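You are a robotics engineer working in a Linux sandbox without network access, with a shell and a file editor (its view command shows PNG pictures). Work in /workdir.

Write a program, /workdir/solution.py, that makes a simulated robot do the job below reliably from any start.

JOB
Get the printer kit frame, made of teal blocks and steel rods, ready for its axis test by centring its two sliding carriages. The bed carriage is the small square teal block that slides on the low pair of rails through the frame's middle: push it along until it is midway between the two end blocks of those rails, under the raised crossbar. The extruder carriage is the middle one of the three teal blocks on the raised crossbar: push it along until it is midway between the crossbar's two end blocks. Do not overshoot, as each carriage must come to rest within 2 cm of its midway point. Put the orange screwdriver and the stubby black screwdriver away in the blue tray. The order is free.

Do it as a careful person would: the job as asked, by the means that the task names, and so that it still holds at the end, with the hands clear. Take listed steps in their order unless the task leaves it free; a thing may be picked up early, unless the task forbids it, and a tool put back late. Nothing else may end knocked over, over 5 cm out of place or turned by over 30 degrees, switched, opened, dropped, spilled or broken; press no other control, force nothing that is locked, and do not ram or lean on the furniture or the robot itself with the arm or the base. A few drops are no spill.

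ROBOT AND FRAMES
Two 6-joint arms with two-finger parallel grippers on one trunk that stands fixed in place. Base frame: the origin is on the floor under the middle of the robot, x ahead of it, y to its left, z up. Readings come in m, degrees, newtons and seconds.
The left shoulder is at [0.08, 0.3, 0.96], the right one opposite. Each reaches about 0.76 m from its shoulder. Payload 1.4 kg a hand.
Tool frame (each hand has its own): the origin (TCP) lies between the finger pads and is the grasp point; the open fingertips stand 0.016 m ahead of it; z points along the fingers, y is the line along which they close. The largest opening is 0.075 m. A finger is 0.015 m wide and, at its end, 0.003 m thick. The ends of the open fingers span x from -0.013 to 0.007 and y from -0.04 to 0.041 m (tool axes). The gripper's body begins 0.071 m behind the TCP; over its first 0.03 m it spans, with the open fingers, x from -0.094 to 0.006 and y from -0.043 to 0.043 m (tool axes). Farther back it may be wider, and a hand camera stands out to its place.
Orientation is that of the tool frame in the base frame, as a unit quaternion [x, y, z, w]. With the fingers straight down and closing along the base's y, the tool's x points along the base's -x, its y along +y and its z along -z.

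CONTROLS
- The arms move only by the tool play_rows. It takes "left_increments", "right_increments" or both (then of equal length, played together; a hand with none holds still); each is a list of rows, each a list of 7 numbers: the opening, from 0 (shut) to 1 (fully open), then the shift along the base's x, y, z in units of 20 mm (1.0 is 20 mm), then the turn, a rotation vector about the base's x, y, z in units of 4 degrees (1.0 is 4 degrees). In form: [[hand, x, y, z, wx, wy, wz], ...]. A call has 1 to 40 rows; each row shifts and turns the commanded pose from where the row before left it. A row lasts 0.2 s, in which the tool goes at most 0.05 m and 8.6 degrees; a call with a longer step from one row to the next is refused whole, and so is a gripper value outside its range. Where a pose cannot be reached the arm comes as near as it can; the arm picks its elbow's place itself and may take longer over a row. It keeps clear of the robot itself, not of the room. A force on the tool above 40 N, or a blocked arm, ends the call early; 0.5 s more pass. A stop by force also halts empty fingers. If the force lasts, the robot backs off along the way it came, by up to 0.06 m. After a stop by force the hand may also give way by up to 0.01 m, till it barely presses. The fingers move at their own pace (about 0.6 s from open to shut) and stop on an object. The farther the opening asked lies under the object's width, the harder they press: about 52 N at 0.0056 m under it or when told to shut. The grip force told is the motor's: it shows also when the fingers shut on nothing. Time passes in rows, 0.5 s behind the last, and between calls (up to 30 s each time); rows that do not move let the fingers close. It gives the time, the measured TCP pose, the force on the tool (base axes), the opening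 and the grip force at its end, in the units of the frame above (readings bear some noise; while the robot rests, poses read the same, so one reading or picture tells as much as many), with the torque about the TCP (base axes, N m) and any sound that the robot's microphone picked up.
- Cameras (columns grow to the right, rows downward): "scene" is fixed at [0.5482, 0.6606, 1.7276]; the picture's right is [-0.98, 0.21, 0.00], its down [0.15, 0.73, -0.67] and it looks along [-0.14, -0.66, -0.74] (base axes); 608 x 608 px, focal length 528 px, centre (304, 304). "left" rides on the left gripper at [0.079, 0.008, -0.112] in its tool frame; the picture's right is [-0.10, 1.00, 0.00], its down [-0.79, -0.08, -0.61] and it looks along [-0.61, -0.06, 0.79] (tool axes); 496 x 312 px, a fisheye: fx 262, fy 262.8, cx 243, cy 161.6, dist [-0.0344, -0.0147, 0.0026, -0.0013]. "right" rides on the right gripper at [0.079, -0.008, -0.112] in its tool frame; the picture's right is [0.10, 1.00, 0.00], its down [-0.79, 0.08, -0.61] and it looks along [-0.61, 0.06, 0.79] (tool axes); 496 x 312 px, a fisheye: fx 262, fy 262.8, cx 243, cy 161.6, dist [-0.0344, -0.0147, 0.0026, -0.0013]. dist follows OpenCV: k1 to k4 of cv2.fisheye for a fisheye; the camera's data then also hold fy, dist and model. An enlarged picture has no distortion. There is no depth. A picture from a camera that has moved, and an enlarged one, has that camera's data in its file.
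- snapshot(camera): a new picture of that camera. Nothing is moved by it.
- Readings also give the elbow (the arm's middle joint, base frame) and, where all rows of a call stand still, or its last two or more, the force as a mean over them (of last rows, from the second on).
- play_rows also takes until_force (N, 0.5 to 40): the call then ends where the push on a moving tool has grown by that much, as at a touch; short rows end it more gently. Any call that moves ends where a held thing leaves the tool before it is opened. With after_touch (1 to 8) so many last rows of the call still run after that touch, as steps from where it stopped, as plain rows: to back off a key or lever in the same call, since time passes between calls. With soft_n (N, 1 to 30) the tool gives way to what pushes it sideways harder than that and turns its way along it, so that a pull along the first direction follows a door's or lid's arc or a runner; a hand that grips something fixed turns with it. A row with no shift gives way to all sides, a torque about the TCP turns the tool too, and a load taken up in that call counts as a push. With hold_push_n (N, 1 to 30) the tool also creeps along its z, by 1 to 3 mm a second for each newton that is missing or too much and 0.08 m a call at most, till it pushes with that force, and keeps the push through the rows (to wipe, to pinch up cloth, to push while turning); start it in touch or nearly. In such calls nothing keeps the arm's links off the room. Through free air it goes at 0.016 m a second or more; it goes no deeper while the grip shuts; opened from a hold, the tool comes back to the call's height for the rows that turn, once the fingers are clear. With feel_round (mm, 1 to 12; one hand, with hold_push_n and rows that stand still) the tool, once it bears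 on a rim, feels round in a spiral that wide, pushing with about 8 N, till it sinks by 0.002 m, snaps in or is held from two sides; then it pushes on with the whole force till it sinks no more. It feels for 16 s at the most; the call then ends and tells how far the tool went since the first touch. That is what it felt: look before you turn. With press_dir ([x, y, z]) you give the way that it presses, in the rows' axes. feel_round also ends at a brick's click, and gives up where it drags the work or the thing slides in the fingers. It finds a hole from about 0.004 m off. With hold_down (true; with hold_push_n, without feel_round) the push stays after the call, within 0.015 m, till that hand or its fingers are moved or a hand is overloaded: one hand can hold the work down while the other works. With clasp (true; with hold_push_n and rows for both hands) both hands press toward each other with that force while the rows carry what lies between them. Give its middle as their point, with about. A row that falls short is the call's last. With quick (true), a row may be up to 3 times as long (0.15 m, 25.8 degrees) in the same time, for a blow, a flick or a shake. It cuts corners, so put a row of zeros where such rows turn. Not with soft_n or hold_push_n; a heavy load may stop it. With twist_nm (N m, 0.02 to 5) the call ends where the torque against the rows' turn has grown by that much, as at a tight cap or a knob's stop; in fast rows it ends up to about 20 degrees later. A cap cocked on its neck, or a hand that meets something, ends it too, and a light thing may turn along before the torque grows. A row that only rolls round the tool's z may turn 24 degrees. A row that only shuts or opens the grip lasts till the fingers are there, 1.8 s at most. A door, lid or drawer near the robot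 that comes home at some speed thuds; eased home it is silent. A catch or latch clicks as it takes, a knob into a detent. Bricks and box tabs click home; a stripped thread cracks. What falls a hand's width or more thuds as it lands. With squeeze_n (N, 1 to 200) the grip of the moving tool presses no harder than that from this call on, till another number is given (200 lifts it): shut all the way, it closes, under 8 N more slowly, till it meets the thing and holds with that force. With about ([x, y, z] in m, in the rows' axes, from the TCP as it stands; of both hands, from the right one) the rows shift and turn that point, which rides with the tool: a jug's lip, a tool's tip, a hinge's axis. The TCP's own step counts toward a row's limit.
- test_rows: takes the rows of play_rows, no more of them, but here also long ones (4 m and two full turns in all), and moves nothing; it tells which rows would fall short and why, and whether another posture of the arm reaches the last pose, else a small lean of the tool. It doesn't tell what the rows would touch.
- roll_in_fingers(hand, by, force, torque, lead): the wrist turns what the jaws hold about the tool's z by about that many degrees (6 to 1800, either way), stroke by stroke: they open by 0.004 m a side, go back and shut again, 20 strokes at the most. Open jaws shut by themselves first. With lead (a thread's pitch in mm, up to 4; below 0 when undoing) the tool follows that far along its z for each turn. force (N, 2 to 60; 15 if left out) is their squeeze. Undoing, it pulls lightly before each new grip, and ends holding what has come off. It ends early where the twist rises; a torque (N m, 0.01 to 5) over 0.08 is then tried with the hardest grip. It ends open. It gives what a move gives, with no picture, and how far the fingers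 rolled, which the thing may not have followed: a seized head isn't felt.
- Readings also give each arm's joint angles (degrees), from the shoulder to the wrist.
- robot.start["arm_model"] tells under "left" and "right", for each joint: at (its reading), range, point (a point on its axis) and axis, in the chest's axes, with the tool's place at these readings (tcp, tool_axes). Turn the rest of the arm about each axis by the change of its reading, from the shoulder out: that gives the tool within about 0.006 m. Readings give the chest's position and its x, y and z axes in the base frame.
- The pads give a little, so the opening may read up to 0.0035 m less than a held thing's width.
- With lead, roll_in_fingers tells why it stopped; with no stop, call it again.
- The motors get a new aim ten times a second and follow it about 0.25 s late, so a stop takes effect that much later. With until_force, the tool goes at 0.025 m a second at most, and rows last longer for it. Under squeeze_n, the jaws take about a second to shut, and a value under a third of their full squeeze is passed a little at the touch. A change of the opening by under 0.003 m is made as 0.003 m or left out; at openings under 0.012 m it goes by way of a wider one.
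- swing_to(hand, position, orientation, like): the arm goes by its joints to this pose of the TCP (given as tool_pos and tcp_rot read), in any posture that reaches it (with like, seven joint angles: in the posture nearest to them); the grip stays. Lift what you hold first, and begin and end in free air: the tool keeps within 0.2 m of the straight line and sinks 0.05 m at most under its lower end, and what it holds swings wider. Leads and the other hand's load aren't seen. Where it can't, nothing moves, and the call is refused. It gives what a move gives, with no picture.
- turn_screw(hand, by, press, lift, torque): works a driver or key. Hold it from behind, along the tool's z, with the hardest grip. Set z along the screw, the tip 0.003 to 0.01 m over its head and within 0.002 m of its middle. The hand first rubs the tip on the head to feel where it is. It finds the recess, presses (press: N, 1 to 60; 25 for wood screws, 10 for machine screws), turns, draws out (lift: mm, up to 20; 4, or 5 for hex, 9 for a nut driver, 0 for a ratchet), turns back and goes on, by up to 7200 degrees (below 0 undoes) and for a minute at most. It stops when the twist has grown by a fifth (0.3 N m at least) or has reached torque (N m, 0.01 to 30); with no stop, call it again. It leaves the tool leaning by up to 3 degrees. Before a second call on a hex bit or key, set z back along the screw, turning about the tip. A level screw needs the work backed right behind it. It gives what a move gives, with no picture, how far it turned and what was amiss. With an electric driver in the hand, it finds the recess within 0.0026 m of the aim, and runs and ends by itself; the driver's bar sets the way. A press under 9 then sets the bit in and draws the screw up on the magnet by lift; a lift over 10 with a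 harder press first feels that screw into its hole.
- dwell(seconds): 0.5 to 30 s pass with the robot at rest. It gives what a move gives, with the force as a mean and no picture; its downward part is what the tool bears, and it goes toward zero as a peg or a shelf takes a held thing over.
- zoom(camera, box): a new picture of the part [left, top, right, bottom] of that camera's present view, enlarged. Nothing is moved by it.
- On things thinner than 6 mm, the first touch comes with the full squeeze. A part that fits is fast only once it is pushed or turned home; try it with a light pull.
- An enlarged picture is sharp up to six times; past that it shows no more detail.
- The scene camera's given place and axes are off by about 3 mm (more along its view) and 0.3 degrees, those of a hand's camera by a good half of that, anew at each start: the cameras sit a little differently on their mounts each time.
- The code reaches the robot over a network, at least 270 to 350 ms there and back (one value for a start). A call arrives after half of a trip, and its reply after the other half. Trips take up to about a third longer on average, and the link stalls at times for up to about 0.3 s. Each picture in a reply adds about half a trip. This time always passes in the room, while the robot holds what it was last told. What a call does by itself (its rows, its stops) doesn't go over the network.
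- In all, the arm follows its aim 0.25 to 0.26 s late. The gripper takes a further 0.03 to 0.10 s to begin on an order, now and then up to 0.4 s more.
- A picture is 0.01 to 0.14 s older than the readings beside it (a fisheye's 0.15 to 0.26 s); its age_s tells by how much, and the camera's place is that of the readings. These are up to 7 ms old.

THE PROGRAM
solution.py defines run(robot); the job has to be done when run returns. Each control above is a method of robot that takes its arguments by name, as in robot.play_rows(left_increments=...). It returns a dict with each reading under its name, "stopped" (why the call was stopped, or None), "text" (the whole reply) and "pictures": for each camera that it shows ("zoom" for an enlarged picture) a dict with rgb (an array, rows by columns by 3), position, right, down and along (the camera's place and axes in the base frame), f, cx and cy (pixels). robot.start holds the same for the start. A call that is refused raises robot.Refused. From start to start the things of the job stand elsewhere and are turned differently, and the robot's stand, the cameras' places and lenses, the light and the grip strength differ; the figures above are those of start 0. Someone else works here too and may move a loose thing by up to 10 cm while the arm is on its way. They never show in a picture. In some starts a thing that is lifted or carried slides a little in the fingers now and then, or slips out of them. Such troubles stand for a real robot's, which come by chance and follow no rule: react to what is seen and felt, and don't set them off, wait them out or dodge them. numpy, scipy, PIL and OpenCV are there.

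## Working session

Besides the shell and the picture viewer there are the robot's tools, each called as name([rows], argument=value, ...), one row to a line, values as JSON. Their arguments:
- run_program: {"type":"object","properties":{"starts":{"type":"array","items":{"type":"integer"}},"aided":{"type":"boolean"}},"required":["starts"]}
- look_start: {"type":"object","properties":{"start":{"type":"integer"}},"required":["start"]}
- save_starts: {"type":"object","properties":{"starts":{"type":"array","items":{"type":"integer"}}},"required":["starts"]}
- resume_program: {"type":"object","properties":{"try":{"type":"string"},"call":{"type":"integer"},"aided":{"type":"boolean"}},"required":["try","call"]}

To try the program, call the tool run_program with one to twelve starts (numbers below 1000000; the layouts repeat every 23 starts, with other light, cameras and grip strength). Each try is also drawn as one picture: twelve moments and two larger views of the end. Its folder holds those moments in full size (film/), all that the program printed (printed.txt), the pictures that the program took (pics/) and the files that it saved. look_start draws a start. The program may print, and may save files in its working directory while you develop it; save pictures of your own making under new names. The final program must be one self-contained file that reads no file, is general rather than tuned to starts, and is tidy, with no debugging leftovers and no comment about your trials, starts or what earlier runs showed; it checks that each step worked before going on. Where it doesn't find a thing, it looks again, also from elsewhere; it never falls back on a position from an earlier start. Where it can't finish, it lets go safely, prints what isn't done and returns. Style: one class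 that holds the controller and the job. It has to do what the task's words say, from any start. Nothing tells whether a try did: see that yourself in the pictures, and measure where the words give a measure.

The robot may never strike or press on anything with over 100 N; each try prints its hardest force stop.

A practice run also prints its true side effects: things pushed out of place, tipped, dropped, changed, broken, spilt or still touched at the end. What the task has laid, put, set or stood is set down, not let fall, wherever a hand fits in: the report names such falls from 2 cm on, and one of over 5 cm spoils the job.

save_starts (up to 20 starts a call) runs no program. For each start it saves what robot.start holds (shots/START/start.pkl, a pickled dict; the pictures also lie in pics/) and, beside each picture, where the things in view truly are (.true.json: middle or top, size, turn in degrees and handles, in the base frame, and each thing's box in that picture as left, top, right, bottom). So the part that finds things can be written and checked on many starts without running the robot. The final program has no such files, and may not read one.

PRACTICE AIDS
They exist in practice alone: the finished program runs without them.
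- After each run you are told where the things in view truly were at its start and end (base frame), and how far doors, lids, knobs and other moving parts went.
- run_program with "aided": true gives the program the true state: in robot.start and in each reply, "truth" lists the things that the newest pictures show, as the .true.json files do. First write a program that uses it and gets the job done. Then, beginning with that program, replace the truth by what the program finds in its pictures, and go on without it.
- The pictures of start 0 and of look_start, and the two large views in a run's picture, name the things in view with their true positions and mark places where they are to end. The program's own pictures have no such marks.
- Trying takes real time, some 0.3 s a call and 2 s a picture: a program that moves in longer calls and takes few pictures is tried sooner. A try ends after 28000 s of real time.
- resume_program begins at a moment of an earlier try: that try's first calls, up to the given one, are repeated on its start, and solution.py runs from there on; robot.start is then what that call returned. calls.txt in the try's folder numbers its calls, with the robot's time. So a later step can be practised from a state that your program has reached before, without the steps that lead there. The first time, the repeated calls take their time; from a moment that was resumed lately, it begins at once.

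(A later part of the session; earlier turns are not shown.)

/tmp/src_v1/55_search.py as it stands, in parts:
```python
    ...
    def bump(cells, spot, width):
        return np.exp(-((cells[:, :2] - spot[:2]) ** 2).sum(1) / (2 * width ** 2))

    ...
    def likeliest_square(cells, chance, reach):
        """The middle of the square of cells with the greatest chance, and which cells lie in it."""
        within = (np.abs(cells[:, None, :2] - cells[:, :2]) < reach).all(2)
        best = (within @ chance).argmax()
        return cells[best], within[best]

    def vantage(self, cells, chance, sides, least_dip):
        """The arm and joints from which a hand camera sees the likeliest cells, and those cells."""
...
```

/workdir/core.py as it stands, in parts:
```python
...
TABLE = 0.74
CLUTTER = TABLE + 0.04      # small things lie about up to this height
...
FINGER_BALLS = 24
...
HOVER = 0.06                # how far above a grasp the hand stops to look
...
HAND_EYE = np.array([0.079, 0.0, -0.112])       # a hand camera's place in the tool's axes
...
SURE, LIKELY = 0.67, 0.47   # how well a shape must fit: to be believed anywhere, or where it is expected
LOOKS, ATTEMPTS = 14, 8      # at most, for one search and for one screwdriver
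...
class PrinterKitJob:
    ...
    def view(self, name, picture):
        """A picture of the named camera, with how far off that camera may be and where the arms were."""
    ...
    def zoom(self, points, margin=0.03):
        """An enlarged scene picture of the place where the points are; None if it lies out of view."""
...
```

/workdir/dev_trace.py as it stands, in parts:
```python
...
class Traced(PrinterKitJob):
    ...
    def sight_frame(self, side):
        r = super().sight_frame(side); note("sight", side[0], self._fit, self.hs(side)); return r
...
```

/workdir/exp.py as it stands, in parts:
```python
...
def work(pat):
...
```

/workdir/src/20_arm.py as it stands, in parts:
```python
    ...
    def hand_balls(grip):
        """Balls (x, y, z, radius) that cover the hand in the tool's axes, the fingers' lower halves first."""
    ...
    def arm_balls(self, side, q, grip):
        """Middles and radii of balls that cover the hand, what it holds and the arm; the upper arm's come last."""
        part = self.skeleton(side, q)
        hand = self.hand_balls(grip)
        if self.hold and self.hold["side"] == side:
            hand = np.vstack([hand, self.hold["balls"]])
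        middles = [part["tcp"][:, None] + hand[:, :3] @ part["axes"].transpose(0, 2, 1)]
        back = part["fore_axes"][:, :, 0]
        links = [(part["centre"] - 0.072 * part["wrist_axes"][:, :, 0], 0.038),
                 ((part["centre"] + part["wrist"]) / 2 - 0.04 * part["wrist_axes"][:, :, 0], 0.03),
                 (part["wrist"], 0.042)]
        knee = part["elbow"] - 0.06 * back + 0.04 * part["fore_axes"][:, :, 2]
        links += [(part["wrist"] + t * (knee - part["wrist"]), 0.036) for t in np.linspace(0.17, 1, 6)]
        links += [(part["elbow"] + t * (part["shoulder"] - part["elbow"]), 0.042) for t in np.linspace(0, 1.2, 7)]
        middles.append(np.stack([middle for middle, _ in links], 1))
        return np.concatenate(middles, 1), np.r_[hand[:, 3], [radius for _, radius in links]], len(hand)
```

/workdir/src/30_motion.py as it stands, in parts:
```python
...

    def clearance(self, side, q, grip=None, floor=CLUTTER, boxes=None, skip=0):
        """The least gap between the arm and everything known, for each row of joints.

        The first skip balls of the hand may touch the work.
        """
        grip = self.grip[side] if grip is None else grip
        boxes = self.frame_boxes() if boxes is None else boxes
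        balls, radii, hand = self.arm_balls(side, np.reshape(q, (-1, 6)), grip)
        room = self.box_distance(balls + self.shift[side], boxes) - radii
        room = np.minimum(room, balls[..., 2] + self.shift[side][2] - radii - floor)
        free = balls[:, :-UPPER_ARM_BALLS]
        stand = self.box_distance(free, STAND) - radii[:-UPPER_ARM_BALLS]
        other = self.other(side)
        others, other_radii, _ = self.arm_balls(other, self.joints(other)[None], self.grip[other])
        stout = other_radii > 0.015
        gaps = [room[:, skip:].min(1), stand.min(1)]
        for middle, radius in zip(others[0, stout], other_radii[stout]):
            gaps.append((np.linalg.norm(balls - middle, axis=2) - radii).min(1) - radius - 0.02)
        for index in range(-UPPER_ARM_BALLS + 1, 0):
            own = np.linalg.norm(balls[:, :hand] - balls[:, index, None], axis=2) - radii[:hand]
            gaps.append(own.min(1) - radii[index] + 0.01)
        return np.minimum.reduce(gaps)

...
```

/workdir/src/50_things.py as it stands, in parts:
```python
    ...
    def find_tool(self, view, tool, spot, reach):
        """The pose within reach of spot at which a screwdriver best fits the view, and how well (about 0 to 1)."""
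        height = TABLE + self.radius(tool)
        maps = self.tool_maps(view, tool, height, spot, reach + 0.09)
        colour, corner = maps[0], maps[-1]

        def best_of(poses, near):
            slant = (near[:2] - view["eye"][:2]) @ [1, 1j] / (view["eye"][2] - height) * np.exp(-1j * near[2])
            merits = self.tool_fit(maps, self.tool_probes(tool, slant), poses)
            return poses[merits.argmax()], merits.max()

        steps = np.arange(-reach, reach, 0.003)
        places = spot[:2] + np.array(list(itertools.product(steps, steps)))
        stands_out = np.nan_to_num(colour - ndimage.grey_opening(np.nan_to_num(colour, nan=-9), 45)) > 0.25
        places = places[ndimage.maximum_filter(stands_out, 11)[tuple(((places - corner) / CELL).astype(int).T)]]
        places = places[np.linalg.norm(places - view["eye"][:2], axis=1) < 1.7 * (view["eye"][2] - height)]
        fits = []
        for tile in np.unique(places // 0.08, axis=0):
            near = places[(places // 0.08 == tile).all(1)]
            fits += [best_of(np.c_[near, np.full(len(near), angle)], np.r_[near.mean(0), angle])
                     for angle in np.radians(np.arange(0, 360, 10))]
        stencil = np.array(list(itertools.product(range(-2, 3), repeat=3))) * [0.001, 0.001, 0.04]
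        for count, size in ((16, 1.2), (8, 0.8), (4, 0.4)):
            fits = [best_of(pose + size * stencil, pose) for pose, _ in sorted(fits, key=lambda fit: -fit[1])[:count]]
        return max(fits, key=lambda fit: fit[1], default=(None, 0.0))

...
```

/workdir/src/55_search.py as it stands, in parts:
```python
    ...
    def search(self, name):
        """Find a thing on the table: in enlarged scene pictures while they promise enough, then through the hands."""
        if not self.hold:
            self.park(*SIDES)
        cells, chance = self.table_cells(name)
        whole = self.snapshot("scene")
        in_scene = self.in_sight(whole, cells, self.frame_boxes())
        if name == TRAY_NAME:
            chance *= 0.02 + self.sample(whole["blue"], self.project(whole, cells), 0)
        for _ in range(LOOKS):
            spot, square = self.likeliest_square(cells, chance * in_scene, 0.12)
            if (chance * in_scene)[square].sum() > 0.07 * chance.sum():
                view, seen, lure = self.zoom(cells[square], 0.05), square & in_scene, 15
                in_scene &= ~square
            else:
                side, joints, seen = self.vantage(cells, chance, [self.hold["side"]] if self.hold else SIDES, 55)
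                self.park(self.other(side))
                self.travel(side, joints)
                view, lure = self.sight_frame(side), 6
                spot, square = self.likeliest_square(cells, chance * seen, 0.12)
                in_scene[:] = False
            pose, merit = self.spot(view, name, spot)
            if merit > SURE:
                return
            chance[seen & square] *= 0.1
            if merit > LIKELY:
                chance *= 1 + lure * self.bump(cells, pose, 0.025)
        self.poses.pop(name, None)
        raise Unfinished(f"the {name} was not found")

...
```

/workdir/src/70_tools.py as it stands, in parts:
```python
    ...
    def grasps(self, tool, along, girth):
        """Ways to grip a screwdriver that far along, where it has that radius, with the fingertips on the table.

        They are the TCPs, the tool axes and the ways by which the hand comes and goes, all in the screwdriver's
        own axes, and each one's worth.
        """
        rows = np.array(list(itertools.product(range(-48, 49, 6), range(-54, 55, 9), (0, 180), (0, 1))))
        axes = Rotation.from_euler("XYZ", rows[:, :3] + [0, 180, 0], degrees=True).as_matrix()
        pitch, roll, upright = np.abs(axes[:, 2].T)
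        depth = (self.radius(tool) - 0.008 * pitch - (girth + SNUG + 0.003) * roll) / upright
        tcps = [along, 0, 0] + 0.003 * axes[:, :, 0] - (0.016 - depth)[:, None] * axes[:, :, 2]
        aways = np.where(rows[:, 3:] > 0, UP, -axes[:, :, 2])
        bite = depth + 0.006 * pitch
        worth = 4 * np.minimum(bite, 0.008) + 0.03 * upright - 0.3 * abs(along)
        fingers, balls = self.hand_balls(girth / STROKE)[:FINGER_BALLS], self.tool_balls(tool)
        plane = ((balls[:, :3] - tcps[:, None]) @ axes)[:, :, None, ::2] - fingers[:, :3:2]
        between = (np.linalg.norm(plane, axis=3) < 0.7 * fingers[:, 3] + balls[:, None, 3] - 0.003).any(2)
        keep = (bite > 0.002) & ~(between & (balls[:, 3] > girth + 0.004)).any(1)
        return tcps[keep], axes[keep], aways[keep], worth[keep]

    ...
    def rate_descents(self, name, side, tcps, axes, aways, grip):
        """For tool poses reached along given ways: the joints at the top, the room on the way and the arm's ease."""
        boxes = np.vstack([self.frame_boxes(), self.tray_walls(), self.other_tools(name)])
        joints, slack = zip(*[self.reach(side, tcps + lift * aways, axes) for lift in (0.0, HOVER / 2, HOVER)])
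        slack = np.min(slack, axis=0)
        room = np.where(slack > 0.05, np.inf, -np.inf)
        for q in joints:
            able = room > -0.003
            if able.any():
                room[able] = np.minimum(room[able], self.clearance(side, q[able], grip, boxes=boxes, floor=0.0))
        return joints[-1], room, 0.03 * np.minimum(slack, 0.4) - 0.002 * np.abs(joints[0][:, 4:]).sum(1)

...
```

View /tmp/a.png

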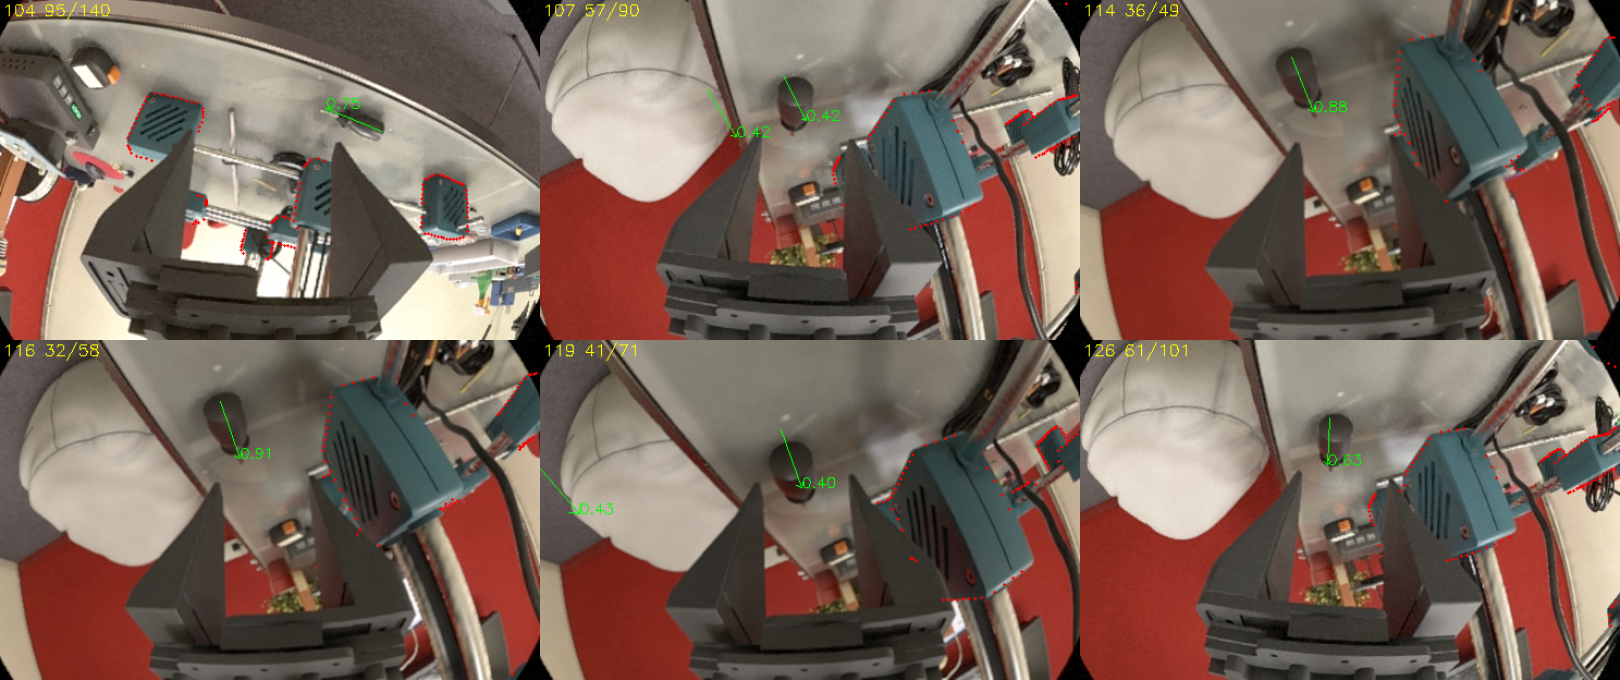

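```bash
cd /workdir; python - <<'E'
def sub(p,*pairs):
    s=open(p).read()
    for a,b in pairs:
        assert s.count(a)==1,(p,a,s.count(a))
        s=s.replace(a,b)
    open(p,'w').write(s)
sub('src/20_arm.py',
 ('"""Middles and radii of balls that cover the hand, what it holds and the arm; the upper arm\'s come last."""',
  '"""Middles and radii of balls that cover what a hand holds, the hand and the arm, and where the arm\'s begin."""'),
 ('hand = np.vstack([hand, self.hold["balls"]])','hand = np.vstack([self.hold["balls"], hand])'))
sub('src/30_motion.py',
 ('def clearance(self, side, q, grip=None, floor=CLUTTER, boxes=None, skip=0):','def clearance(self, side, q, grip=None, boxes=None, skip=0, down=False):'),
 ('The first skip balls of the hand may touch the work.','The first skip balls of the hand may touch the work.  With down, the fingers may reach the table.'),
 ('''        room = np.minimum(room, balls[..., 2] + self.shift[side][2] - radii - floor)
''','''        floors = np.full(len(radii), CLUTTER)
        if down:
            floors[:hand] = TABLE + 0.015
            floors[:hand - len(self.hand_balls(grip)) + FINGER_BALLS] = 0.0
        room = np.minimum(room, balls[..., 2] + self.shift[side][2] - radii - floors)
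'''))
sub('src/70_tools.py',
 ('self.clearance(side, q[able], grip, boxes=boxes, floor=0.0)','self.clearance(side, q[able], grip, boxes, down=True)'),
 ('''        worth = 4 * np.minimum(bite, 0.008) + 0.03 * upright - 0.3 * abs(along)
''','''        eyes = tcps + HOVER / 2 * aways + axes @ HAND_EYE
        slant = np.linalg.norm(eyes[:, :2], axis=1) / np.maximum(eyes[:, 2], 0.01)
        worth = 4 * np.minimum(bite, 0.008) + 0.03 * upright - 0.3 * abs(along) - 0.012 * np.maximum(slant - 0.8, 0)
'''),
 ('keep = (bite > 0.002) & ~(','keep = (bite > 0.002) & (slant < 2.2) & ~('))
sub('src/50_things.py',
 ('''        places = places[np.linalg.norm(places - view["eye"][:2], axis=1) < 1.7 * (view["eye"][2] - height)]
''','''        farthest = max(1.7 * (view["eye"][2] - height), np.linalg.norm(spot[:2] - view["eye"][:2]) + 0.02)
        places = places[np.linalg.norm(places - view["eye"][:2], axis=1) < farthest]
'''))
sub('src/55_search.py',
 ('''        for _ in range(LOOKS):
            spot, square''','''        lure = np.ones(len(cells))
        for _ in range(LOOKS):
            spot, square'''),
 ('''view, seen, lure = self.zoom(cells[square], 0.05), square & in_scene, 15''','''view, seen = self.zoom(cells[square], 0.05), square & in_scene'''),
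 ('''self.vantage(cells, chance, [''','''self.vantage(cells, chance * lure, ['''),
 ('''                view, lure = self.sight_frame(side), 6
                spot, square = self.likeliest_square(cells, chance * seen, 0.12)
                in_scene[:] = False
''','''                view = self.sight_frame(side)
                spot, square = self.likeliest_square(cells, chance * lure * seen, 0.12)
                in_scene[:] = False
                lure[seen & square] = 1
'''),
 ('''                chance *= 1 + lure * self.bump(cells, pose, 0.025)
''','''                weight = 15 * np.exp((merit - LIKELY) / 0.08) if view["name"] == "scene" else 6
                lure = np.maximum(lure, weight * self.bump(cells, pose, 0.025))
'''))
E
grep -n "floor=" src/*.py; ./build.sh dev_log.py dev_trace.py; python /tmp/p2.py 0 1 2 6 10 11 19 20 22
```

```text
src/70_tools.py:56:    def hand_pose(self, tool, own_tcp, own_axes, pose, floor=TABLE):
0 | l [ 0.16  0.1  -0.98] -0.005 1.0 0.01 [10.] 0.108 [14.] [17.] -0.98 1.5 0.6 | r [ 0.16  0.31 -0.94] -0.004 0.9 0.01 [25.] 0.115 [10.] [6.] -0.94 0.8 0.2
1 | l [ 0.31  0.1  -0.95] 0.004 1.0 0.01 [10.] 0.1 [14.] [19.] -0.95 1.6 0.4 | r [ 0.16  0.21 -0.97] -0.004 1.0 0.01 [14.] 0.113 [10.] [4.] -0.97 0.9 0.3
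2 | r [ 0.31  0.1  -0.95] 0.004 1.0 0.01 [10.] 0.093 [14.] [20.] -0.95 0.9 0.4 | r [ 0.16  0.21 -0.97] -0.004 1.0 0.01 [19.] 0.116 [12.] [3.] -0.97 1.5 0.5
6 | l [-0.16  0.1  -0.98] -0.001 1.0 0.01 [11.] 0.107 [14.] [22.] -0.98 1.5 0.8 | l [ 0.31  0.2  -0.93] -0.006 0.9 0.01 [19.] 0.112 [12.] [6.] -0.98 1.1 0.4
10 | l [ 0.    0.1  -0.99] -0.013 1.0 0.01 [10.] 0.101 [14.] [17.] -0.96 1.3 0.6 | r [-0.31  0.2  -0.93] -0.008 1.0 0.01 [17.] 0.104 [10.] [2.] -0.98 1.2 0.2
11 | l [ 0.16  0.1  -0.98] -0.005 1.0 0.01 [10.] 0.108 [14.] [18.] -0.98 1.6 0.6 | r [-0.16  0.4  -0.9 ] -0.001 0.9 0.01 [27.] 0.108 [3.] [9.] -0.9 0.8 0.1
19 | l [ 0.16  0.1  -0.98] -0.005 1.0 0.01 [10.] 0.108 [14.] [20.] -0.99 1.4 0.5 | l [ 0.59  0.25 -0.77] -0.018 1.0 0.01 [17.] 0.085 [11.] [7.] -0.89 0.9 0.3
20 | l [ 0.16  0.1  -0.98] -0.005 1.0 0.01 [10.] 0.108 [14.] [23.] -0.99 1.5 0.6 | r [ 0.    0.31 -0.95] -0.003 1.0 0.01 [25.] 0.117 [12.] [2.] -0.95 1.1 0.2
22 | r [ 0.    0.31 -0.95] -0.003 1.0 0.01 [17.] 0.099 [14.] [16.] -0.95 2.0 0.4 | r [ 0.    0.21 -0.98] -0.003 1.0 0.01 [19.] 0.116 [11.] [6.] -0.98 1.2 0.3
```

run_program(starts=[42,33,29,25,30,32,37,45])

```text
start 42: the program ran to its end; ended at 336 s after 180 calls; force stops 0; side effects: none; picture: runs/012_start42/film.png
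truly, at the start (base frame, m): black stubby screwdriver middle [0.544, -0.148, 0.753], turned -45.0 degrees; finished parts tray middle [0.229, 0.291, 0.754], turned -33.0 degrees; orange screwdriver middle [0.438, -0.042, 0.748], turned -45.0 degrees; bed carriage middle [0.667, 0.118, 0.824], slid to -0.075 (shut -0.125, open 0.12); extruder carriage middle [0.775, 0.147, 1.031], slid to 0.1 (shut -0.085, open 0.115); teal hex driver middle [0.356, 0.366, 0.747], turned -122.0 degrees; spare nut bag middle [0.335, 0.332, 0.749], turned -45.0 degrees; steel nut bag middle [0.466, 0.25, 0.752], turned -45.0 degrees; inner tension screw middle [0.527, 0.232, 0.821], turned to 0.0 degrees (shut 0.0, open 1080.0); outer tension screw middle [0.539, 0.245, 0.821], turned to 0.0 degrees (shut 0.0, open 1080.0); inner tension plunger middle [0.532, 0.227, 0.821], slid to 0.0 (shut 0.0, open 0.002); outer tension plunger middle [0.544, 0.24, 0.821], slid to 0.0 (shut 0.0, open 0.002); orange pulley bag middle [0.377, 0.403, 0.751], turned -44.0 degrees; short black screw middle [0.377, 0.181, 0.744], turned 123.0 degrees; long screw bag middle [0.48, 0.407, 0.75], turned -45.0 degrees; filament offcut middle [0.569, 0.35, 0.741], turned -45.0 degrees
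truly, at the end (base frame, m): black stubby screwdriver middle [0.222, 0.293, 0.757], turned -86.0 degrees; finished parts tray middle [0.23, 0.293, 0.754], turned -33.0 degrees; orange screwdriver middle [0.242, 0.298, 0.752], turned 102.0 degrees; bed carriage middle [0.722, 0.068, 0.824], slid to -0.0006 (shut -0.125, open 0.12); extruder carriage middle [0.714, 0.086, 1.03], slid to 0.014 (shut -0.085, open 0.115); plate cleaner spray trigger middle [0.205, 0.785, 0.92], turned to -0.0 degrees (shut 0.0, open 20.0); plate cleaner spray middle [0.223, 0.81, 0.852], turned 55.0 degrees; guide book cover middle [0.346, 0.625, 0.767], turned to -0.0 degrees (shut 0.0, open 175.0); assembly guide book middle [0.346, 0.625, 0.755], turned -52.0 degrees; print spatula middle [0.34, 0.534, 0.776], turned -155.0 degrees; white tool tray middle [0.359, 0.649, 0.767], turned -52.0 degrees; long screw tray middle [0.117, 0.838, 0.75], turned -41.0 degrees; sponge middle [-0.035, 0.834, 0.756]; orange pulley bag middle [0.377, 0.403, 0.751], turned -44.0 degrees; spare nut bag middle [0.335, 0.332, 0.749], turned -45.0 degrees; teal screwdriver middle [0.406, 0.605, 0.781], turned -168.0 degrees
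truly, parts that move: bed carriage slides from -125 (shut) to 120 (open) mm: -75 at the start, -75 to -0.6 on the way, -0.6 at the end; extruder carriage slides from -85 (shut) to 115 (open) mm: 100 at the start, 14 to 100 on the way, 14 at the end; inner tension screw turns from 0 (shut) to 1080 (open) degrees: 0 at the start, 0 to 0 on the way, 0 at the end; outer tension screw turns from 0 (shut) to 1080 (open) degrees: 0 at the start, 0 to 0 on the way, 0 at the end; inner tension plunger slides from 0 (shut) to 2 (open) mm: 0 at the start, 0 to 0 on the way, 0 at the end; outer tension plunger slides from 0 (shut) to 2 (open) mm: 0 at the start, 0 to 0 on the way, 0 at the end; guide book cover turns from 0 (shut) to 175 (open) degrees: -0 at the start, -0 to -0 on the way, -0 at the end; pliers handle turns from 0 (shut) to 24 (open) degrees: -0 at the start, -0 to -0 on the way, -0 at the end
Both carriages are centred and both screwdrivers lie in the blue tray.

start 33: the program ran to its end; ended at 276 s after 137 calls; force stops 0; side effects: none; picture: runs/012_start33/film.png
truly, at the start (base frame, m): black stubby screwdriver middle [0.544, -0.148, 0.753], turned -45.0 degrees; finished parts tray middle [0.253, 0.245, 0.754], turned 166.0 degrees; orange screwdriver middle [0.438, -0.042, 0.748], turned -45.0 degrees; bed carriage middle [0.667, 0.118, 0.824], slid to -0.075 (shut -0.125, open 0.12); extruder carriage middle [0.775, 0.147, 1.031], slid to 0.1 (shut -0.085, open 0.115); teal hex driver middle [0.356, 0.366, 0.747], turned -122.0 degrees; spare nut bag middle [0.335, 0.332, 0.749], turned -45.0 degrees; steel nut bag middle [0.466, 0.25, 0.752], turned -45.0 degrees; inner tension screw middle [0.527, 0.232, 0.821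], turned to 0.0 degrees (shut 0.0, open 1080.0); outer tension screw middle [0.539, 0.245, 0.821], turned to 0.0 degrees (shut 0.0, open 1080.0); inner tension plunger middle [0.532, 0.227, 0.821], slid to 0.0 (shut 0.0, open 0.002); outer tension plunger middle [0.544, 0.24, 0.821], slid to 0.0 (shut 0.0, open 0.002); orange pulley bag middle [0.377, 0.403, 0.751], turned -44.0 degrees; short black screw middle [0.377, 0.181, 0.744], turned 123.0 degrees; long screw bag middle [0.48, 0.407, 0.75], turned -45.0 degrees; filament offcut middle [0.569, 0.35, 0.741], turned -45.0 degrees
truly, at the end (base frame, m): black stubby screwdriver middle [0.276, 0.233, 0.757], turned 64.0 degrees; finished parts tray middle [0.253, 0.245, 0.754], turned 166.0 degrees; orange screwdriver middle [0.255, 0.253, 0.752], turned 41.0 degrees; bed carriage middle [0.724, 0.067, 0.824], slid to 0.0009 (shut -0.125, open 0.12); extruder carriage middle [0.714, 0.086, 1.03], slid to 0.0137 (shut -0.085, open 0.115); white tool tray middle [0.359, 0.649, 0.767], turned -52.0 degrees; orange pulley bag middle [0.377, 0.403, 0.751], turned -44.0 degrees; spare nut bag middle [0.335, 0.332, 0.749], turned -45.0 degrees; teal hex driver middle [0.356, 0.366, 0.747], turned -122.0 degrees
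truly, parts that move: bed carriage slides from -125 (shut) to 120 (open) mm: -75 at the start, -75 to 0.9 on the way, 0.9 at the end; extruder carriage slides from -85 (shut) to 115 (open) mm: 100 at the start, 13.7 to 100 on the way, 13.7 at the end; inner tension screw turns from 0 (shut) to 1080 (open) degrees: 0 at the start, 0 to 0 on the way, 0 at the end; outer tension screw turns from 0 (shut) to 1080 (open) degrees: 0 at the start, 0 to 0 on the way, 0 at the end; inner tension plunger slides from 0 (shut) to 2 (open) mm: 0 at the start, 0 to 0 on the way, 0 at the end; outer tension plunger slides from 0 (shut) to 2 (open) mm: 0 at the start, 0 to 0 on the way, 0 at the end; guide book cover turns from 0 (shut) to 175 (open) degrees: -0 at the start, -0 to -0 on the way, -0 at the end; pliers handle turns from 0 (shut) to 24 (open) degrees: -0 at the start, -0 to -0 on the way, -0 at the end
Both carriages are centred and both screwdrivers lie in the blue tray.

start 29: the program ran to its end; ended at 381 s after 182 calls; force stops 0; side effects: none; picture: runs/012_start29/film.png
truly, at the start (base frame, m): black stubby screwdriver middle [0.544, -0.006, 0.753], turned -45.0 degrees; finished parts tray middle [0.252, 0.395, 0.754], turned 150.0 degrees; orange screwdriver middle [0.438, 0.1, 0.748], turned -45.0 degrees; bed carriage middle [0.667, 0.259, 0.824], slid to -0.075 (shut -0.125, open 0.12); extruder carriage middle [0.775, 0.288, 1.031], slid to 0.1 (shut -0.085, open 0.115); short black screw middle [0.377, 0.323, 0.744], turned 123.0 degrees; inner tension plunger middle [0.532, 0.368, 0.821], slid to 0.0 (shut 0.0, open 0.002); steel nut bag middle [0.466, 0.392, 0.752], turned -45.0 degrees; outer tension plunger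 middle [0.544, 0.382, 0.821], slid to 0.0 (shut 0.0, open 0.002); pliers handle middle [0.556, 0.269, 0.745], turned to -0.0 degrees (shut 0.0, open 24.0); teal hex driver middle [0.356, 0.507, 0.747], turned -122.0 degrees; blue pliers middle [0.581, 0.298, 0.745], turned -45.0 degrees; spare nut bag middle [0.335, 0.473, 0.749], turned -45.0 degrees; gantry motor lead middle [0.576, 0.112, 0.867]; bed motor lead middle [0.615, 0.409, 0.75]; orange pulley bag middle [0.377, 0.545, 0.751], turned -44.0 degrees
truly, at the end (base frame, m): black stubby screwdriver middle [0.243, 0.382, 0.757], turned 91.0 degrees; finished parts tray middle [0.252, 0.395, 0.754], turned 150.0 degrees; orange screwdriver middle [0.256, 0.415, 0.752], turned 126.0 degrees; bed carriage middle [0.723, 0.209, 0.824], slid to -0.0002 (shut -0.125, open 0.12); extruder carriage middle [0.712, 0.226, 1.03], slid to 0.0117 (shut -0.085, open 0.115); spare nut bag middle [0.335, 0.473, 0.749], turned -45.0 degrees; orange pulley bag middle [0.377, 0.545, 0.751], turned -44.0 degrees; print spatula middle [0.34, 0.675, 0.776], turned -155.0 degrees; teal hex driver middle [0.356, 0.507, 0.747], turned -122.0 degrees; guide book cover middle [0.346, 0.767, 0.767], turned to -0.0 degrees (shut 0.0, open 175.0); plate cleaner spray trigger middle [0.205, 0.926, 0.92], turned to -0.0 degrees (shut 0.0, open 20.0); white tool tray middle [0.359, 0.791, 0.767], turned -52.0 degrees; short black screw middle [0.377, 0.323, 0.744], turned 123.0 degrees; teal screwdriver middle [0.406, 0.746, 0.781], turned -168.0 degrees; long screw bag middle [0.48, 0.549, 0.75], turned -45.0 degrees
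truly, parts that move: bed carriage slides from -125 (shut) to 120 (open) mm: -75 at the start, -75 to -0.2 on the way, -0.2 at the end; extruder carriage slides from -85 (shut) to 115 (open) mm: 100 at the start, 11.7 to 100 on the way, 11.7 at the end; inner tension plunger slides from 0 (shut) to 2 (open) mm: 0 at the start, 0 to 0 on the way, 0 at the end; outer tension plunger slides from 0 (shut) to 2 (open) mm: 0 at the start, 0 to 0 on the way, 0 at the end; pliers handle turns from 0 (shut) to 24 (open) degrees: -0 at the start, -0 to -0 on the way, -0 at the end; guide book cover turns from 0 (shut) to 175 (open) degrees: -0 at the start, -0 to -0 on the way, -0 at the end; tape lock slides from 0 (shut) to 7 (open) mm: 0 at the start, 0 to 0 on the way, 0 at the end; inner tension screw turns from 0 (shut) to 1080 (open) degrees: 0 at the start, 0 to 0 on the way, 0 at the end
Both carriages are centred and both screwdrivers lie in the blue tray.

start 25: the program ran to its end; ended at 282 s after 146 calls; force stops 0; side effects: none; picture: runs/012_start25/film.png
truly, at the start (base frame, m): black stubby screwdriver middle [0.23, -0.539, 0.753], turned -90.0 degrees; finished parts tray middle [0.265, 0.02, 0.754], turned 54.0 degrees; orange screwdriver middle [0.23, -0.389, 0.748], turned -90.0 degrees; bed carriage middle [0.505, -0.439, 0.824], slid to -0.075 (shut -0.125, open 0.12); extruder carriage middle [0.602, -0.494, 1.031], slid to 0.1 (shut -0.085, open 0.115); gantry motor lead middle [0.336, -0.479, 0.867]; tape lock middle [0.265, -0.821, 0.754], slid to 0.0 (shut 0.0, open 0.007); plate cleaner spray trigger middle [0.65, 0.36, 0.92], turned to -0.0 degrees (shut 0.0, open 20.0); maroon nut driver middle [0.4, -0.772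, 0.758], turned -46.0 degrees; gantry cable bundle middle [0.389, -0.507, 0.75], turned -94.0 degrees; tape measure middle [0.261, -0.854, 0.754], turned -162.0 degrees; large hex key middle [0.427, -0.638, 0.743], turned -70.0 degrees; tape hook middle [0.255, -0.876, 0.754], slid to -0.0 (shut 0.0, open 0.5); plate cleaner spray middle [0.68, 0.365, 0.852], turned 10.0 degrees; guide book cover middle [0.637, 0.148, 0.767], turned to -0.0 degrees (shut 0.0, open 175.0); long screw tray middle [0.625, 0.46, 0.75], turned -86.0 degrees
truly, at the end (base frame, m): black stubby screwdriver middle [0.277, 0.032, 0.758], turned 111.0 degrees; finished parts tray middle [0.263, 0.022, 0.754], turned 54.0 degrees; orange screwdriver middle [0.256, 0.026, 0.752], turned 101.0 degrees; bed carriage middle [0.509, -0.511, 0.824], slid to -0.0022 (shut -0.125, open 0.12); extruder carriage middle [0.513, -0.494, 1.03], slid to 0.0114 (shut -0.085, open 0.115); gantry motor lead middle [0.336, -0.478, 0.867]; gantry cable bundle middle [0.389, -0.507, 0.75], turned -94.0 degrees; tape measure middle [0.261, -0.854, 0.754], turned -162.0 degrees; maroon nut driver middle [0.4, -0.772, 0.758], turned -46.0 degrees; large hex key middle [0.427, -0.638, 0.743], turned -70.0 degrees; cross gantry middle [0.492, -0.507, 1.028], slid to -0.0016 (shut -0.1, open 0.1)
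truly, parts that move: bed carriage slides from -125 (shut) to 120 (open) mm: -75 at the start, -75 to -2.2 on the way, -2.2 at the end; extruder carriage slides from -85 (shut) to 115 (open) mm: 100 at the start, 11.4 to 100 on the way, 11.4 at the end; tape lock slides from 0 (shut) to 7 (open) mm: 0 at the start, 0 to 0 on the way, 0 at the end; plate cleaner spray trigger turns from 0 (shut) to 20 (open) degrees: -0 at the start, -0 to -0 on the way, -0 at the end; tape hook slides from 0 (shut) to 500 (open) mm: -0 at the start, -0 to -0 on the way, -0 at the end; guide book cover turns from 0 (shut) to 175 (open) degrees: -0 at the start, -0 to -0 on the way, -0 at the end; feed key slides from 0 (shut) to 2 (open) mm: -0 at the start, -0 to -0 on the way, -0 at the end; heat key slides from 0 (shut) to 2 (open) mm: -0 at the start, -0 to -0 on the way, -0 at the end
Both carriages are centred and both screwdrivers lie in the blue tray.

start 30: the program ran to its end; ended at 292 s after 154 calls; force stops 0; side effects: none; picture: runs/012_start30/film.png
truly, at the start (base frame, m): black stubby screwdriver middle [0.28, -0.589, 0.753], turned -90.0 degrees; finished parts tray middle [0.298, -0.049, 0.754], turned 109.0 degrees; orange screwdriver middle [0.28, -0.439, 0.748], turned -90.0 degrees; bed carriage middle [0.555, -0.489, 0.824], slid to -0.075 (shut -0.125, open 0.12); extruder carriage middle [0.652, -0.544, 1.031], slid to 0.1 (shut -0.085, open 0.115); gantry motor lead middle [0.386, -0.529, 0.867]; gantry cable bundle middle [0.439, -0.557, 0.75], turned -94.0 degrees; sponge middle [0.565, 0.515, 0.756]; plate cleaner spray trigger middle [0.7, 0.31, 0.92], turned to -0.0 degrees (shut 0.0, open 20.0); tape lock middle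 [0.315, -0.871, 0.754], slid to 0.0 (shut 0.0, open 0.007); long screw tray middle [0.675, 0.41, 0.75], turned -86.0 degrees; large hex key middle [0.477, -0.688, 0.743], turned -70.0 degrees; maroon nut driver middle [0.45, -0.822, 0.758], turned -46.0 degrees; tape measure middle [0.311, -0.904, 0.754], turned -162.0 degrees; plate cleaner spray middle [0.73, 0.315, 0.852], turned 10.0 degrees; lift cable bundle middle [0.503, -0.561, 0.75], turned -1.0 degrees
truly, at the end (base frame, m): black stubby screwdriver middle [0.269, -0.082, 0.757], turned 138.0 degrees; finished parts tray middle [0.297, -0.051, 0.754], turned 109.0 degrees; orange screwdriver middle [0.299, -0.041, 0.752], turned -28.0 degrees; bed carriage middle [0.559, -0.562, 0.824], slid to -0.0019 (shut -0.125, open 0.12); extruder carriage middle [0.564, -0.544, 1.03], slid to 0.0122 (shut -0.085, open 0.115); gantry motor lead middle [0.386, -0.528, 0.867]; gantry cable bundle middle [0.439, -0.557, 0.75], turned -94.0 degrees
truly, parts that move: bed carriage slides from -125 (shut) to 120 (open) mm: -75 at the start, -75 to -1.9 on the way, -1.9 at the end; extruder carriage slides from -85 (shut) to 115 (open) mm: 100 at the start, 12.2 to 100 on the way, 12.2 at the end; plate cleaner spray trigger turns from 0 (shut) to 20 (open) degrees: -0 at the start, -0 to -0 on the way, -0 at the end; tape lock slides from 0 (shut) to 7 (open) mm: 0 at the start, 0 to 0 on the way, 0 at the end; tape hook slides from 0 (shut) to 500 (open) mm: -0 at the start, -0 to -0 on the way, -0 at the end; cross gantry slides from -100 (shut) to 100 (open) mm: -0.6 at the start, -1.7 to -0.6 on the way, -1.7 at the end; pliers handle turns from 0 (shut) to 24 (open) degrees: -0 at the start, -0 to -0 on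 the way, -0 at the end; inner tension plunger slides from 0 (shut) to 2 (open) mm: 0 at the start, 0 to 0 on the way, 0 at the end
   STOP 68 stopped in row 5 (right hand): the held thing left the tool; the commanded pose is now the measured one
Both carriages are centred and both screwdrivers lie in the blue tray.

start 32: the program ran to its end; ended at 283 s after 145 calls; force stops 0; side effects: none; picture: runs/012_start32/film.png
truly, at the start (base frame, m): black stubby screwdriver middle [0.28, -0.539, 0.753], turned -90.0 degrees; finished parts tray middle [0.338, -0.076, 0.754], turned 118.0 degrees; orange screwdriver middle [0.28, -0.389, 0.748], turned -90.0 degrees; bed carriage middle [0.555, -0.439, 0.824], slid to -0.075 (shut -0.125, open 0.12); extruder carriage middle [0.652, -0.494, 1.031], slid to 0.1 (shut -0.085, open 0.115); gantry motor lead middle [0.386, -0.479, 0.867]; tape lock middle [0.315, -0.821, 0.754], slid to 0.0 (shut 0.0, open 0.007); tape measure middle [0.311, -0.854, 0.754], turned -162.0 degrees; tape hook middle [0.305, -0.876, 0.754], slid to -0.0 (shut 0.0, open 0.5); maroon nut driver middle [0.45, -0.772, 0.758], turned -46.0 degrees; gantry cable bundle middle [0.439, -0.507, 0.75], turned -94.0 degrees; plate cleaner spray trigger middle [0.7, 0.36, 0.92], turned to -0.0 degrees (shut 0.0, open 20.0); large hex key middle [0.477, -0.638, 0.743], turned -70.0 degrees; sponge middle [0.565, 0.565, 0.756]; feed key middle [0.332, -0.921, 0.771], slid to -0.0 (shut 0.0, open 0.002); guide book cover middle [0.687, 0.148, 0.767], turned to -0.0 degrees (shut 0.0, open 175.0)
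truly, at the end (base frame, m): black stubby screwdriver middle [0.345, -0.094, 0.757], turned -7.0 degrees; finished parts tray middle [0.338, -0.076, 0.754], turned 118.0 degrees; orange screwdriver middle [0.344, -0.063, 0.752], turned -15.0 degrees; bed carriage middle [0.559, -0.514, 0.824], slid to -0.0001 (shut -0.125, open 0.12); extruder carriage middle [0.562, -0.494, 1.03], slid to 0.0105 (shut -0.085, open 0.115); gantry motor lead middle [0.386, -0.478, 0.867]; tape lock middle [0.315, -0.821, 0.754], slid to 0.0 (shut 0.0, open 0.007); tape measure middle [0.311, -0.854, 0.754], turned -162.0 degrees; gantry cable bundle middle [0.439, -0.507, 0.75], turned -94.0 degrees
truly, parts that move: bed carriage slides from -125 (shut) to 120 (open) mm: -75 at the start, -75 to -0.1 on the way, -0.1 at the end; extruder carriage slides from -85 (shut) to 115 (open) mm: 100 at the start, 10.5 to 100 on the way, 10.5 at the end; tape lock slides from 0 (shut) to 7 (open) mm: 0 at the start, 0 to 0 on the way, 0 at the end; tape hook slides from 0 (shut) to 500 (open) mm: -0 at the start, -0 to -0 on the way, -0 at the end; plate cleaner spray trigger turns from 0 (shut) to 20 (open) degrees: -0 at the start, -0 to -0 on the way, -0 at the end; feed key slides from 0 (shut) to 2 (open) mm: -0 at the start, -0 to -0 on the way, -0 at the end; guide book cover turns from 0 (shut) to 175 (open) degrees: -0 at the start, -0 to -0 on the way, -0 at the end; heat key slides from 0 (shut) to 2 (open) mm: -0 at the start, -0 to -0 on the way, -0 at the end
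Both carriages are centred and both screwdrivers lie in the blue tray.

start 37: the program ran to its end; ended at 768 s after 419 calls; force stops 1, the hardest at 40 N; side effects: none; picture: runs/012_start37/film.png
truly, at the start (base frame, m): black stubby screwdriver middle [0.28, -0.589, 0.753], turned -90.0 degrees; finished parts tray middle [0.314, -0.147, 0.754], turned 19.0 degrees; orange screwdriver middle [0.28, -0.439, 0.748], turned -90.0 degrees; bed carriage middle [0.555, -0.489, 0.824], slid to -0.075 (shut -0.125, open 0.12); extruder carriage middle [0.652, -0.544, 1.03], slid to 0.0998 (shut -0.085, open 0.115); gantry motor lead middle [0.386, -0.529, 0.867]; gantry cable bundle middle [0.439, -0.557, 0.75], turned -94.0 degrees; sponge middle [0.565, 0.515, 0.756]; plate cleaner spray trigger middle [0.7, 0.31, 0.92], turned to -0.0 degrees (shut 0.0, open 20.0); tape lock middle [0.315, -0.871, 0.754], slid to 0.0 (shut 0.0, open 0.007); large hex key middle [0.477, -0.688, 0.743], turned -70.0 degrees; long screw tray middle [0.675, 0.41, 0.75], turned -86.0 degrees; maroon nut driver middle [0.45, -0.822, 0.758], turned -46.0 degrees; lift cable bundle middle [0.503, -0.561, 0.75], turned -1.0 degrees; tape measure middle [0.311, -0.904, 0.754], turned -162.0 degrees; plate cleaner spray middle [0.73, 0.315, 0.852], turned 10.0 degrees
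truly, at the end (base frame, m): black stubby screwdriver middle [0.318, -0.144, 0.757], turned 36.0 degrees; finished parts tray middle [0.312, -0.147, 0.754], turned 19.0 degrees; orange screwdriver middle [0.304, -0.121, 0.752], turned 42.0 degrees; bed carriage middle [0.563, -0.567, 0.824], slid to 0.0014 (shut -0.125, open 0.12); extruder carriage middle [0.564, -0.546, 0.98], slid to 0.008 (shut -0.085, open 0.115); gantry motor lead middle [0.379, -0.523, 0.836]; gantry cable bundle middle [0.439, -0.557, 0.75], turned -94.0 degrees
truly, parts that move: bed carriage slides from -125 (shut) to 120 (open) mm: -75 at the start, -75 to 1.4 on the way, 1.4 at the end; extruder carriage slides from -85 (shut) to 115 (open) mm: 99.8 at the start, 7.9 to 99.8 on the way, 8 at the end; plate cleaner spray trigger turns from 0 (shut) to 20 (open) degrees: -0 at the start, -0 to -0 on the way, -0 at the end; tape lock slides from 0 (shut) to 7 (open) mm: 0 at the start, 0 to 0 on the way, 0 at the end; tape hook slides from 0 (shut) to 500 (open) mm: -0 at the start, -0 to -0 on the way, -0 at the end; cross gantry slides from -100 (shut) to 100 (open) mm: -0.9 at the start, -51.1 to -0.9 on the way, -51.1 at the end; pliers handle turns from 0 (shut) to 24 (open) degrees: -0 at the start, -0 to -0 on the way, -0 at the end; inner tension plunger slides from 0 (shut) to 2 (open) mm: 0 at the start, 0 to 0 on the way, 0 at the end
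   STOP 109 stopped in row 3 (right hand): the force on the tool passed its limit at 40 N (the readings are from after the stop); the commanded pose is now the measured one
   STOP 112 stopped in row 4 (right hand): the arm was blocked; the commanded pose is now the measured one
Both carriages are centred and both screwdrivers lie in the blue tray.

start 45: the program ran to its end; ended at 278 s after 148 calls; force stops 0; side effects: none; picture: runs/012_start45/film.png
truly, at the start (base frame, m): black stubby screwdriver middle [0.544, -0.218, 0.753], turned -45.0 degrees; finished parts tray middle [0.262, 0.142, 0.754], turned -97.0 degrees; orange screwdriver middle [0.438, -0.113, 0.748], turned -45.0 degrees; bed carriage middle [0.667, 0.047, 0.824], slid to -0.075 (shut -0.125, open 0.12); extruder carriage middle [0.775, 0.076, 1.031], slid to 0.1 (shut -0.085, open 0.115); teal hex driver middle [0.356, 0.295, 0.747], turned -122.0 degrees; orange pulley bag middle [0.377, 0.333, 0.751], turned -44.0 degrees; spare nut bag middle [0.335, 0.261, 0.749], turned -45.0 degrees; long screw bag middle [0.48, 0.337, 0.75], turned -45.0 degrees; steel nut bag middle [0.466, 0.18, 0.752], turned -45.0 degrees; inner tension screw middle [0.527, 0.161, 0.821], turned to 0.0 degrees (shut 0.0, open 1080.0); inner tension plunger middle [0.532, 0.156, 0.821], slid to 0.0 (shut 0.0, open 0.002); print spatula middle [0.34, 0.463, 0.776], turned -155.0 degrees; long black screw middle [0.553, 0.363, 0.743], turned -46.0 degrees; motor screw bag middle [0.54, 0.423, 0.75], turned -45.0 degrees; filament offcut middle [0.569, 0.279, 0.741], turned -45.0 degrees
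truly, at the end (base frame, m): black stubby screwdriver middle [0.229, 0.144, 0.757], turned 101.0 degrees; finished parts tray middle [0.261, 0.144, 0.754], turned -97.0 degrees; orange screwdriver middle [0.262, 0.145, 0.752], turned -55.0 degrees; bed carriage middle [0.722, -0.002, 0.824], slid to -0.0017 (shut -0.125, open 0.12); extruder carriage middle [0.712, 0.013, 1.03], slid to 0.0107 (shut -0.085, open 0.115); guide book cover middle [0.346, 0.555, 0.767], turned to -0.0 degrees (shut 0.0, open 175.0); white tool tray middle [0.359, 0.579, 0.767], turned -52.0 degrees; print spatula middle [0.34, 0.463, 0.776], turned -155.0 degrees
truly, parts that move: bed carriage slides from -125 (shut) to 120 (open) mm: -75 at the start, -75 to -1.7 on the way, -1.7 at the end; extruder carriage slides from -85 (shut) to 115 (open) mm: 100 at the start, 10.7 to 100 on the way, 10.7 at the end; inner tension screw turns from 0 (shut) to 1080 (open) degrees: 0 at the start, 0 to 0 on the way, 0 at the end; inner tension plunger slides from 0 (shut) to 2 (open) mm: 0 at the start, 0 to 0 on the way, 0 at the end; guide book cover turns from 0 (shut) to 175 (open) degrees: -0 at the start, -0 to -0 on the way, -0 at the end; pliers handle turns from 0 (shut) to 24 (open) degrees: -0 at the start, -0 to -0 on the way, -0 at the end; outer tension plunger slides from 0 (shut) to 2 (open) mm: 0 at the start, 0 to 0 on the way, 0 at the end; outer tension screw turns from 0 (shut) to 1080 (open) degrees: 0 at the start, 0 to 0 on the way, 0 at the end
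Both carriages are centred and both screwdrivers lie in the blue tray.
```

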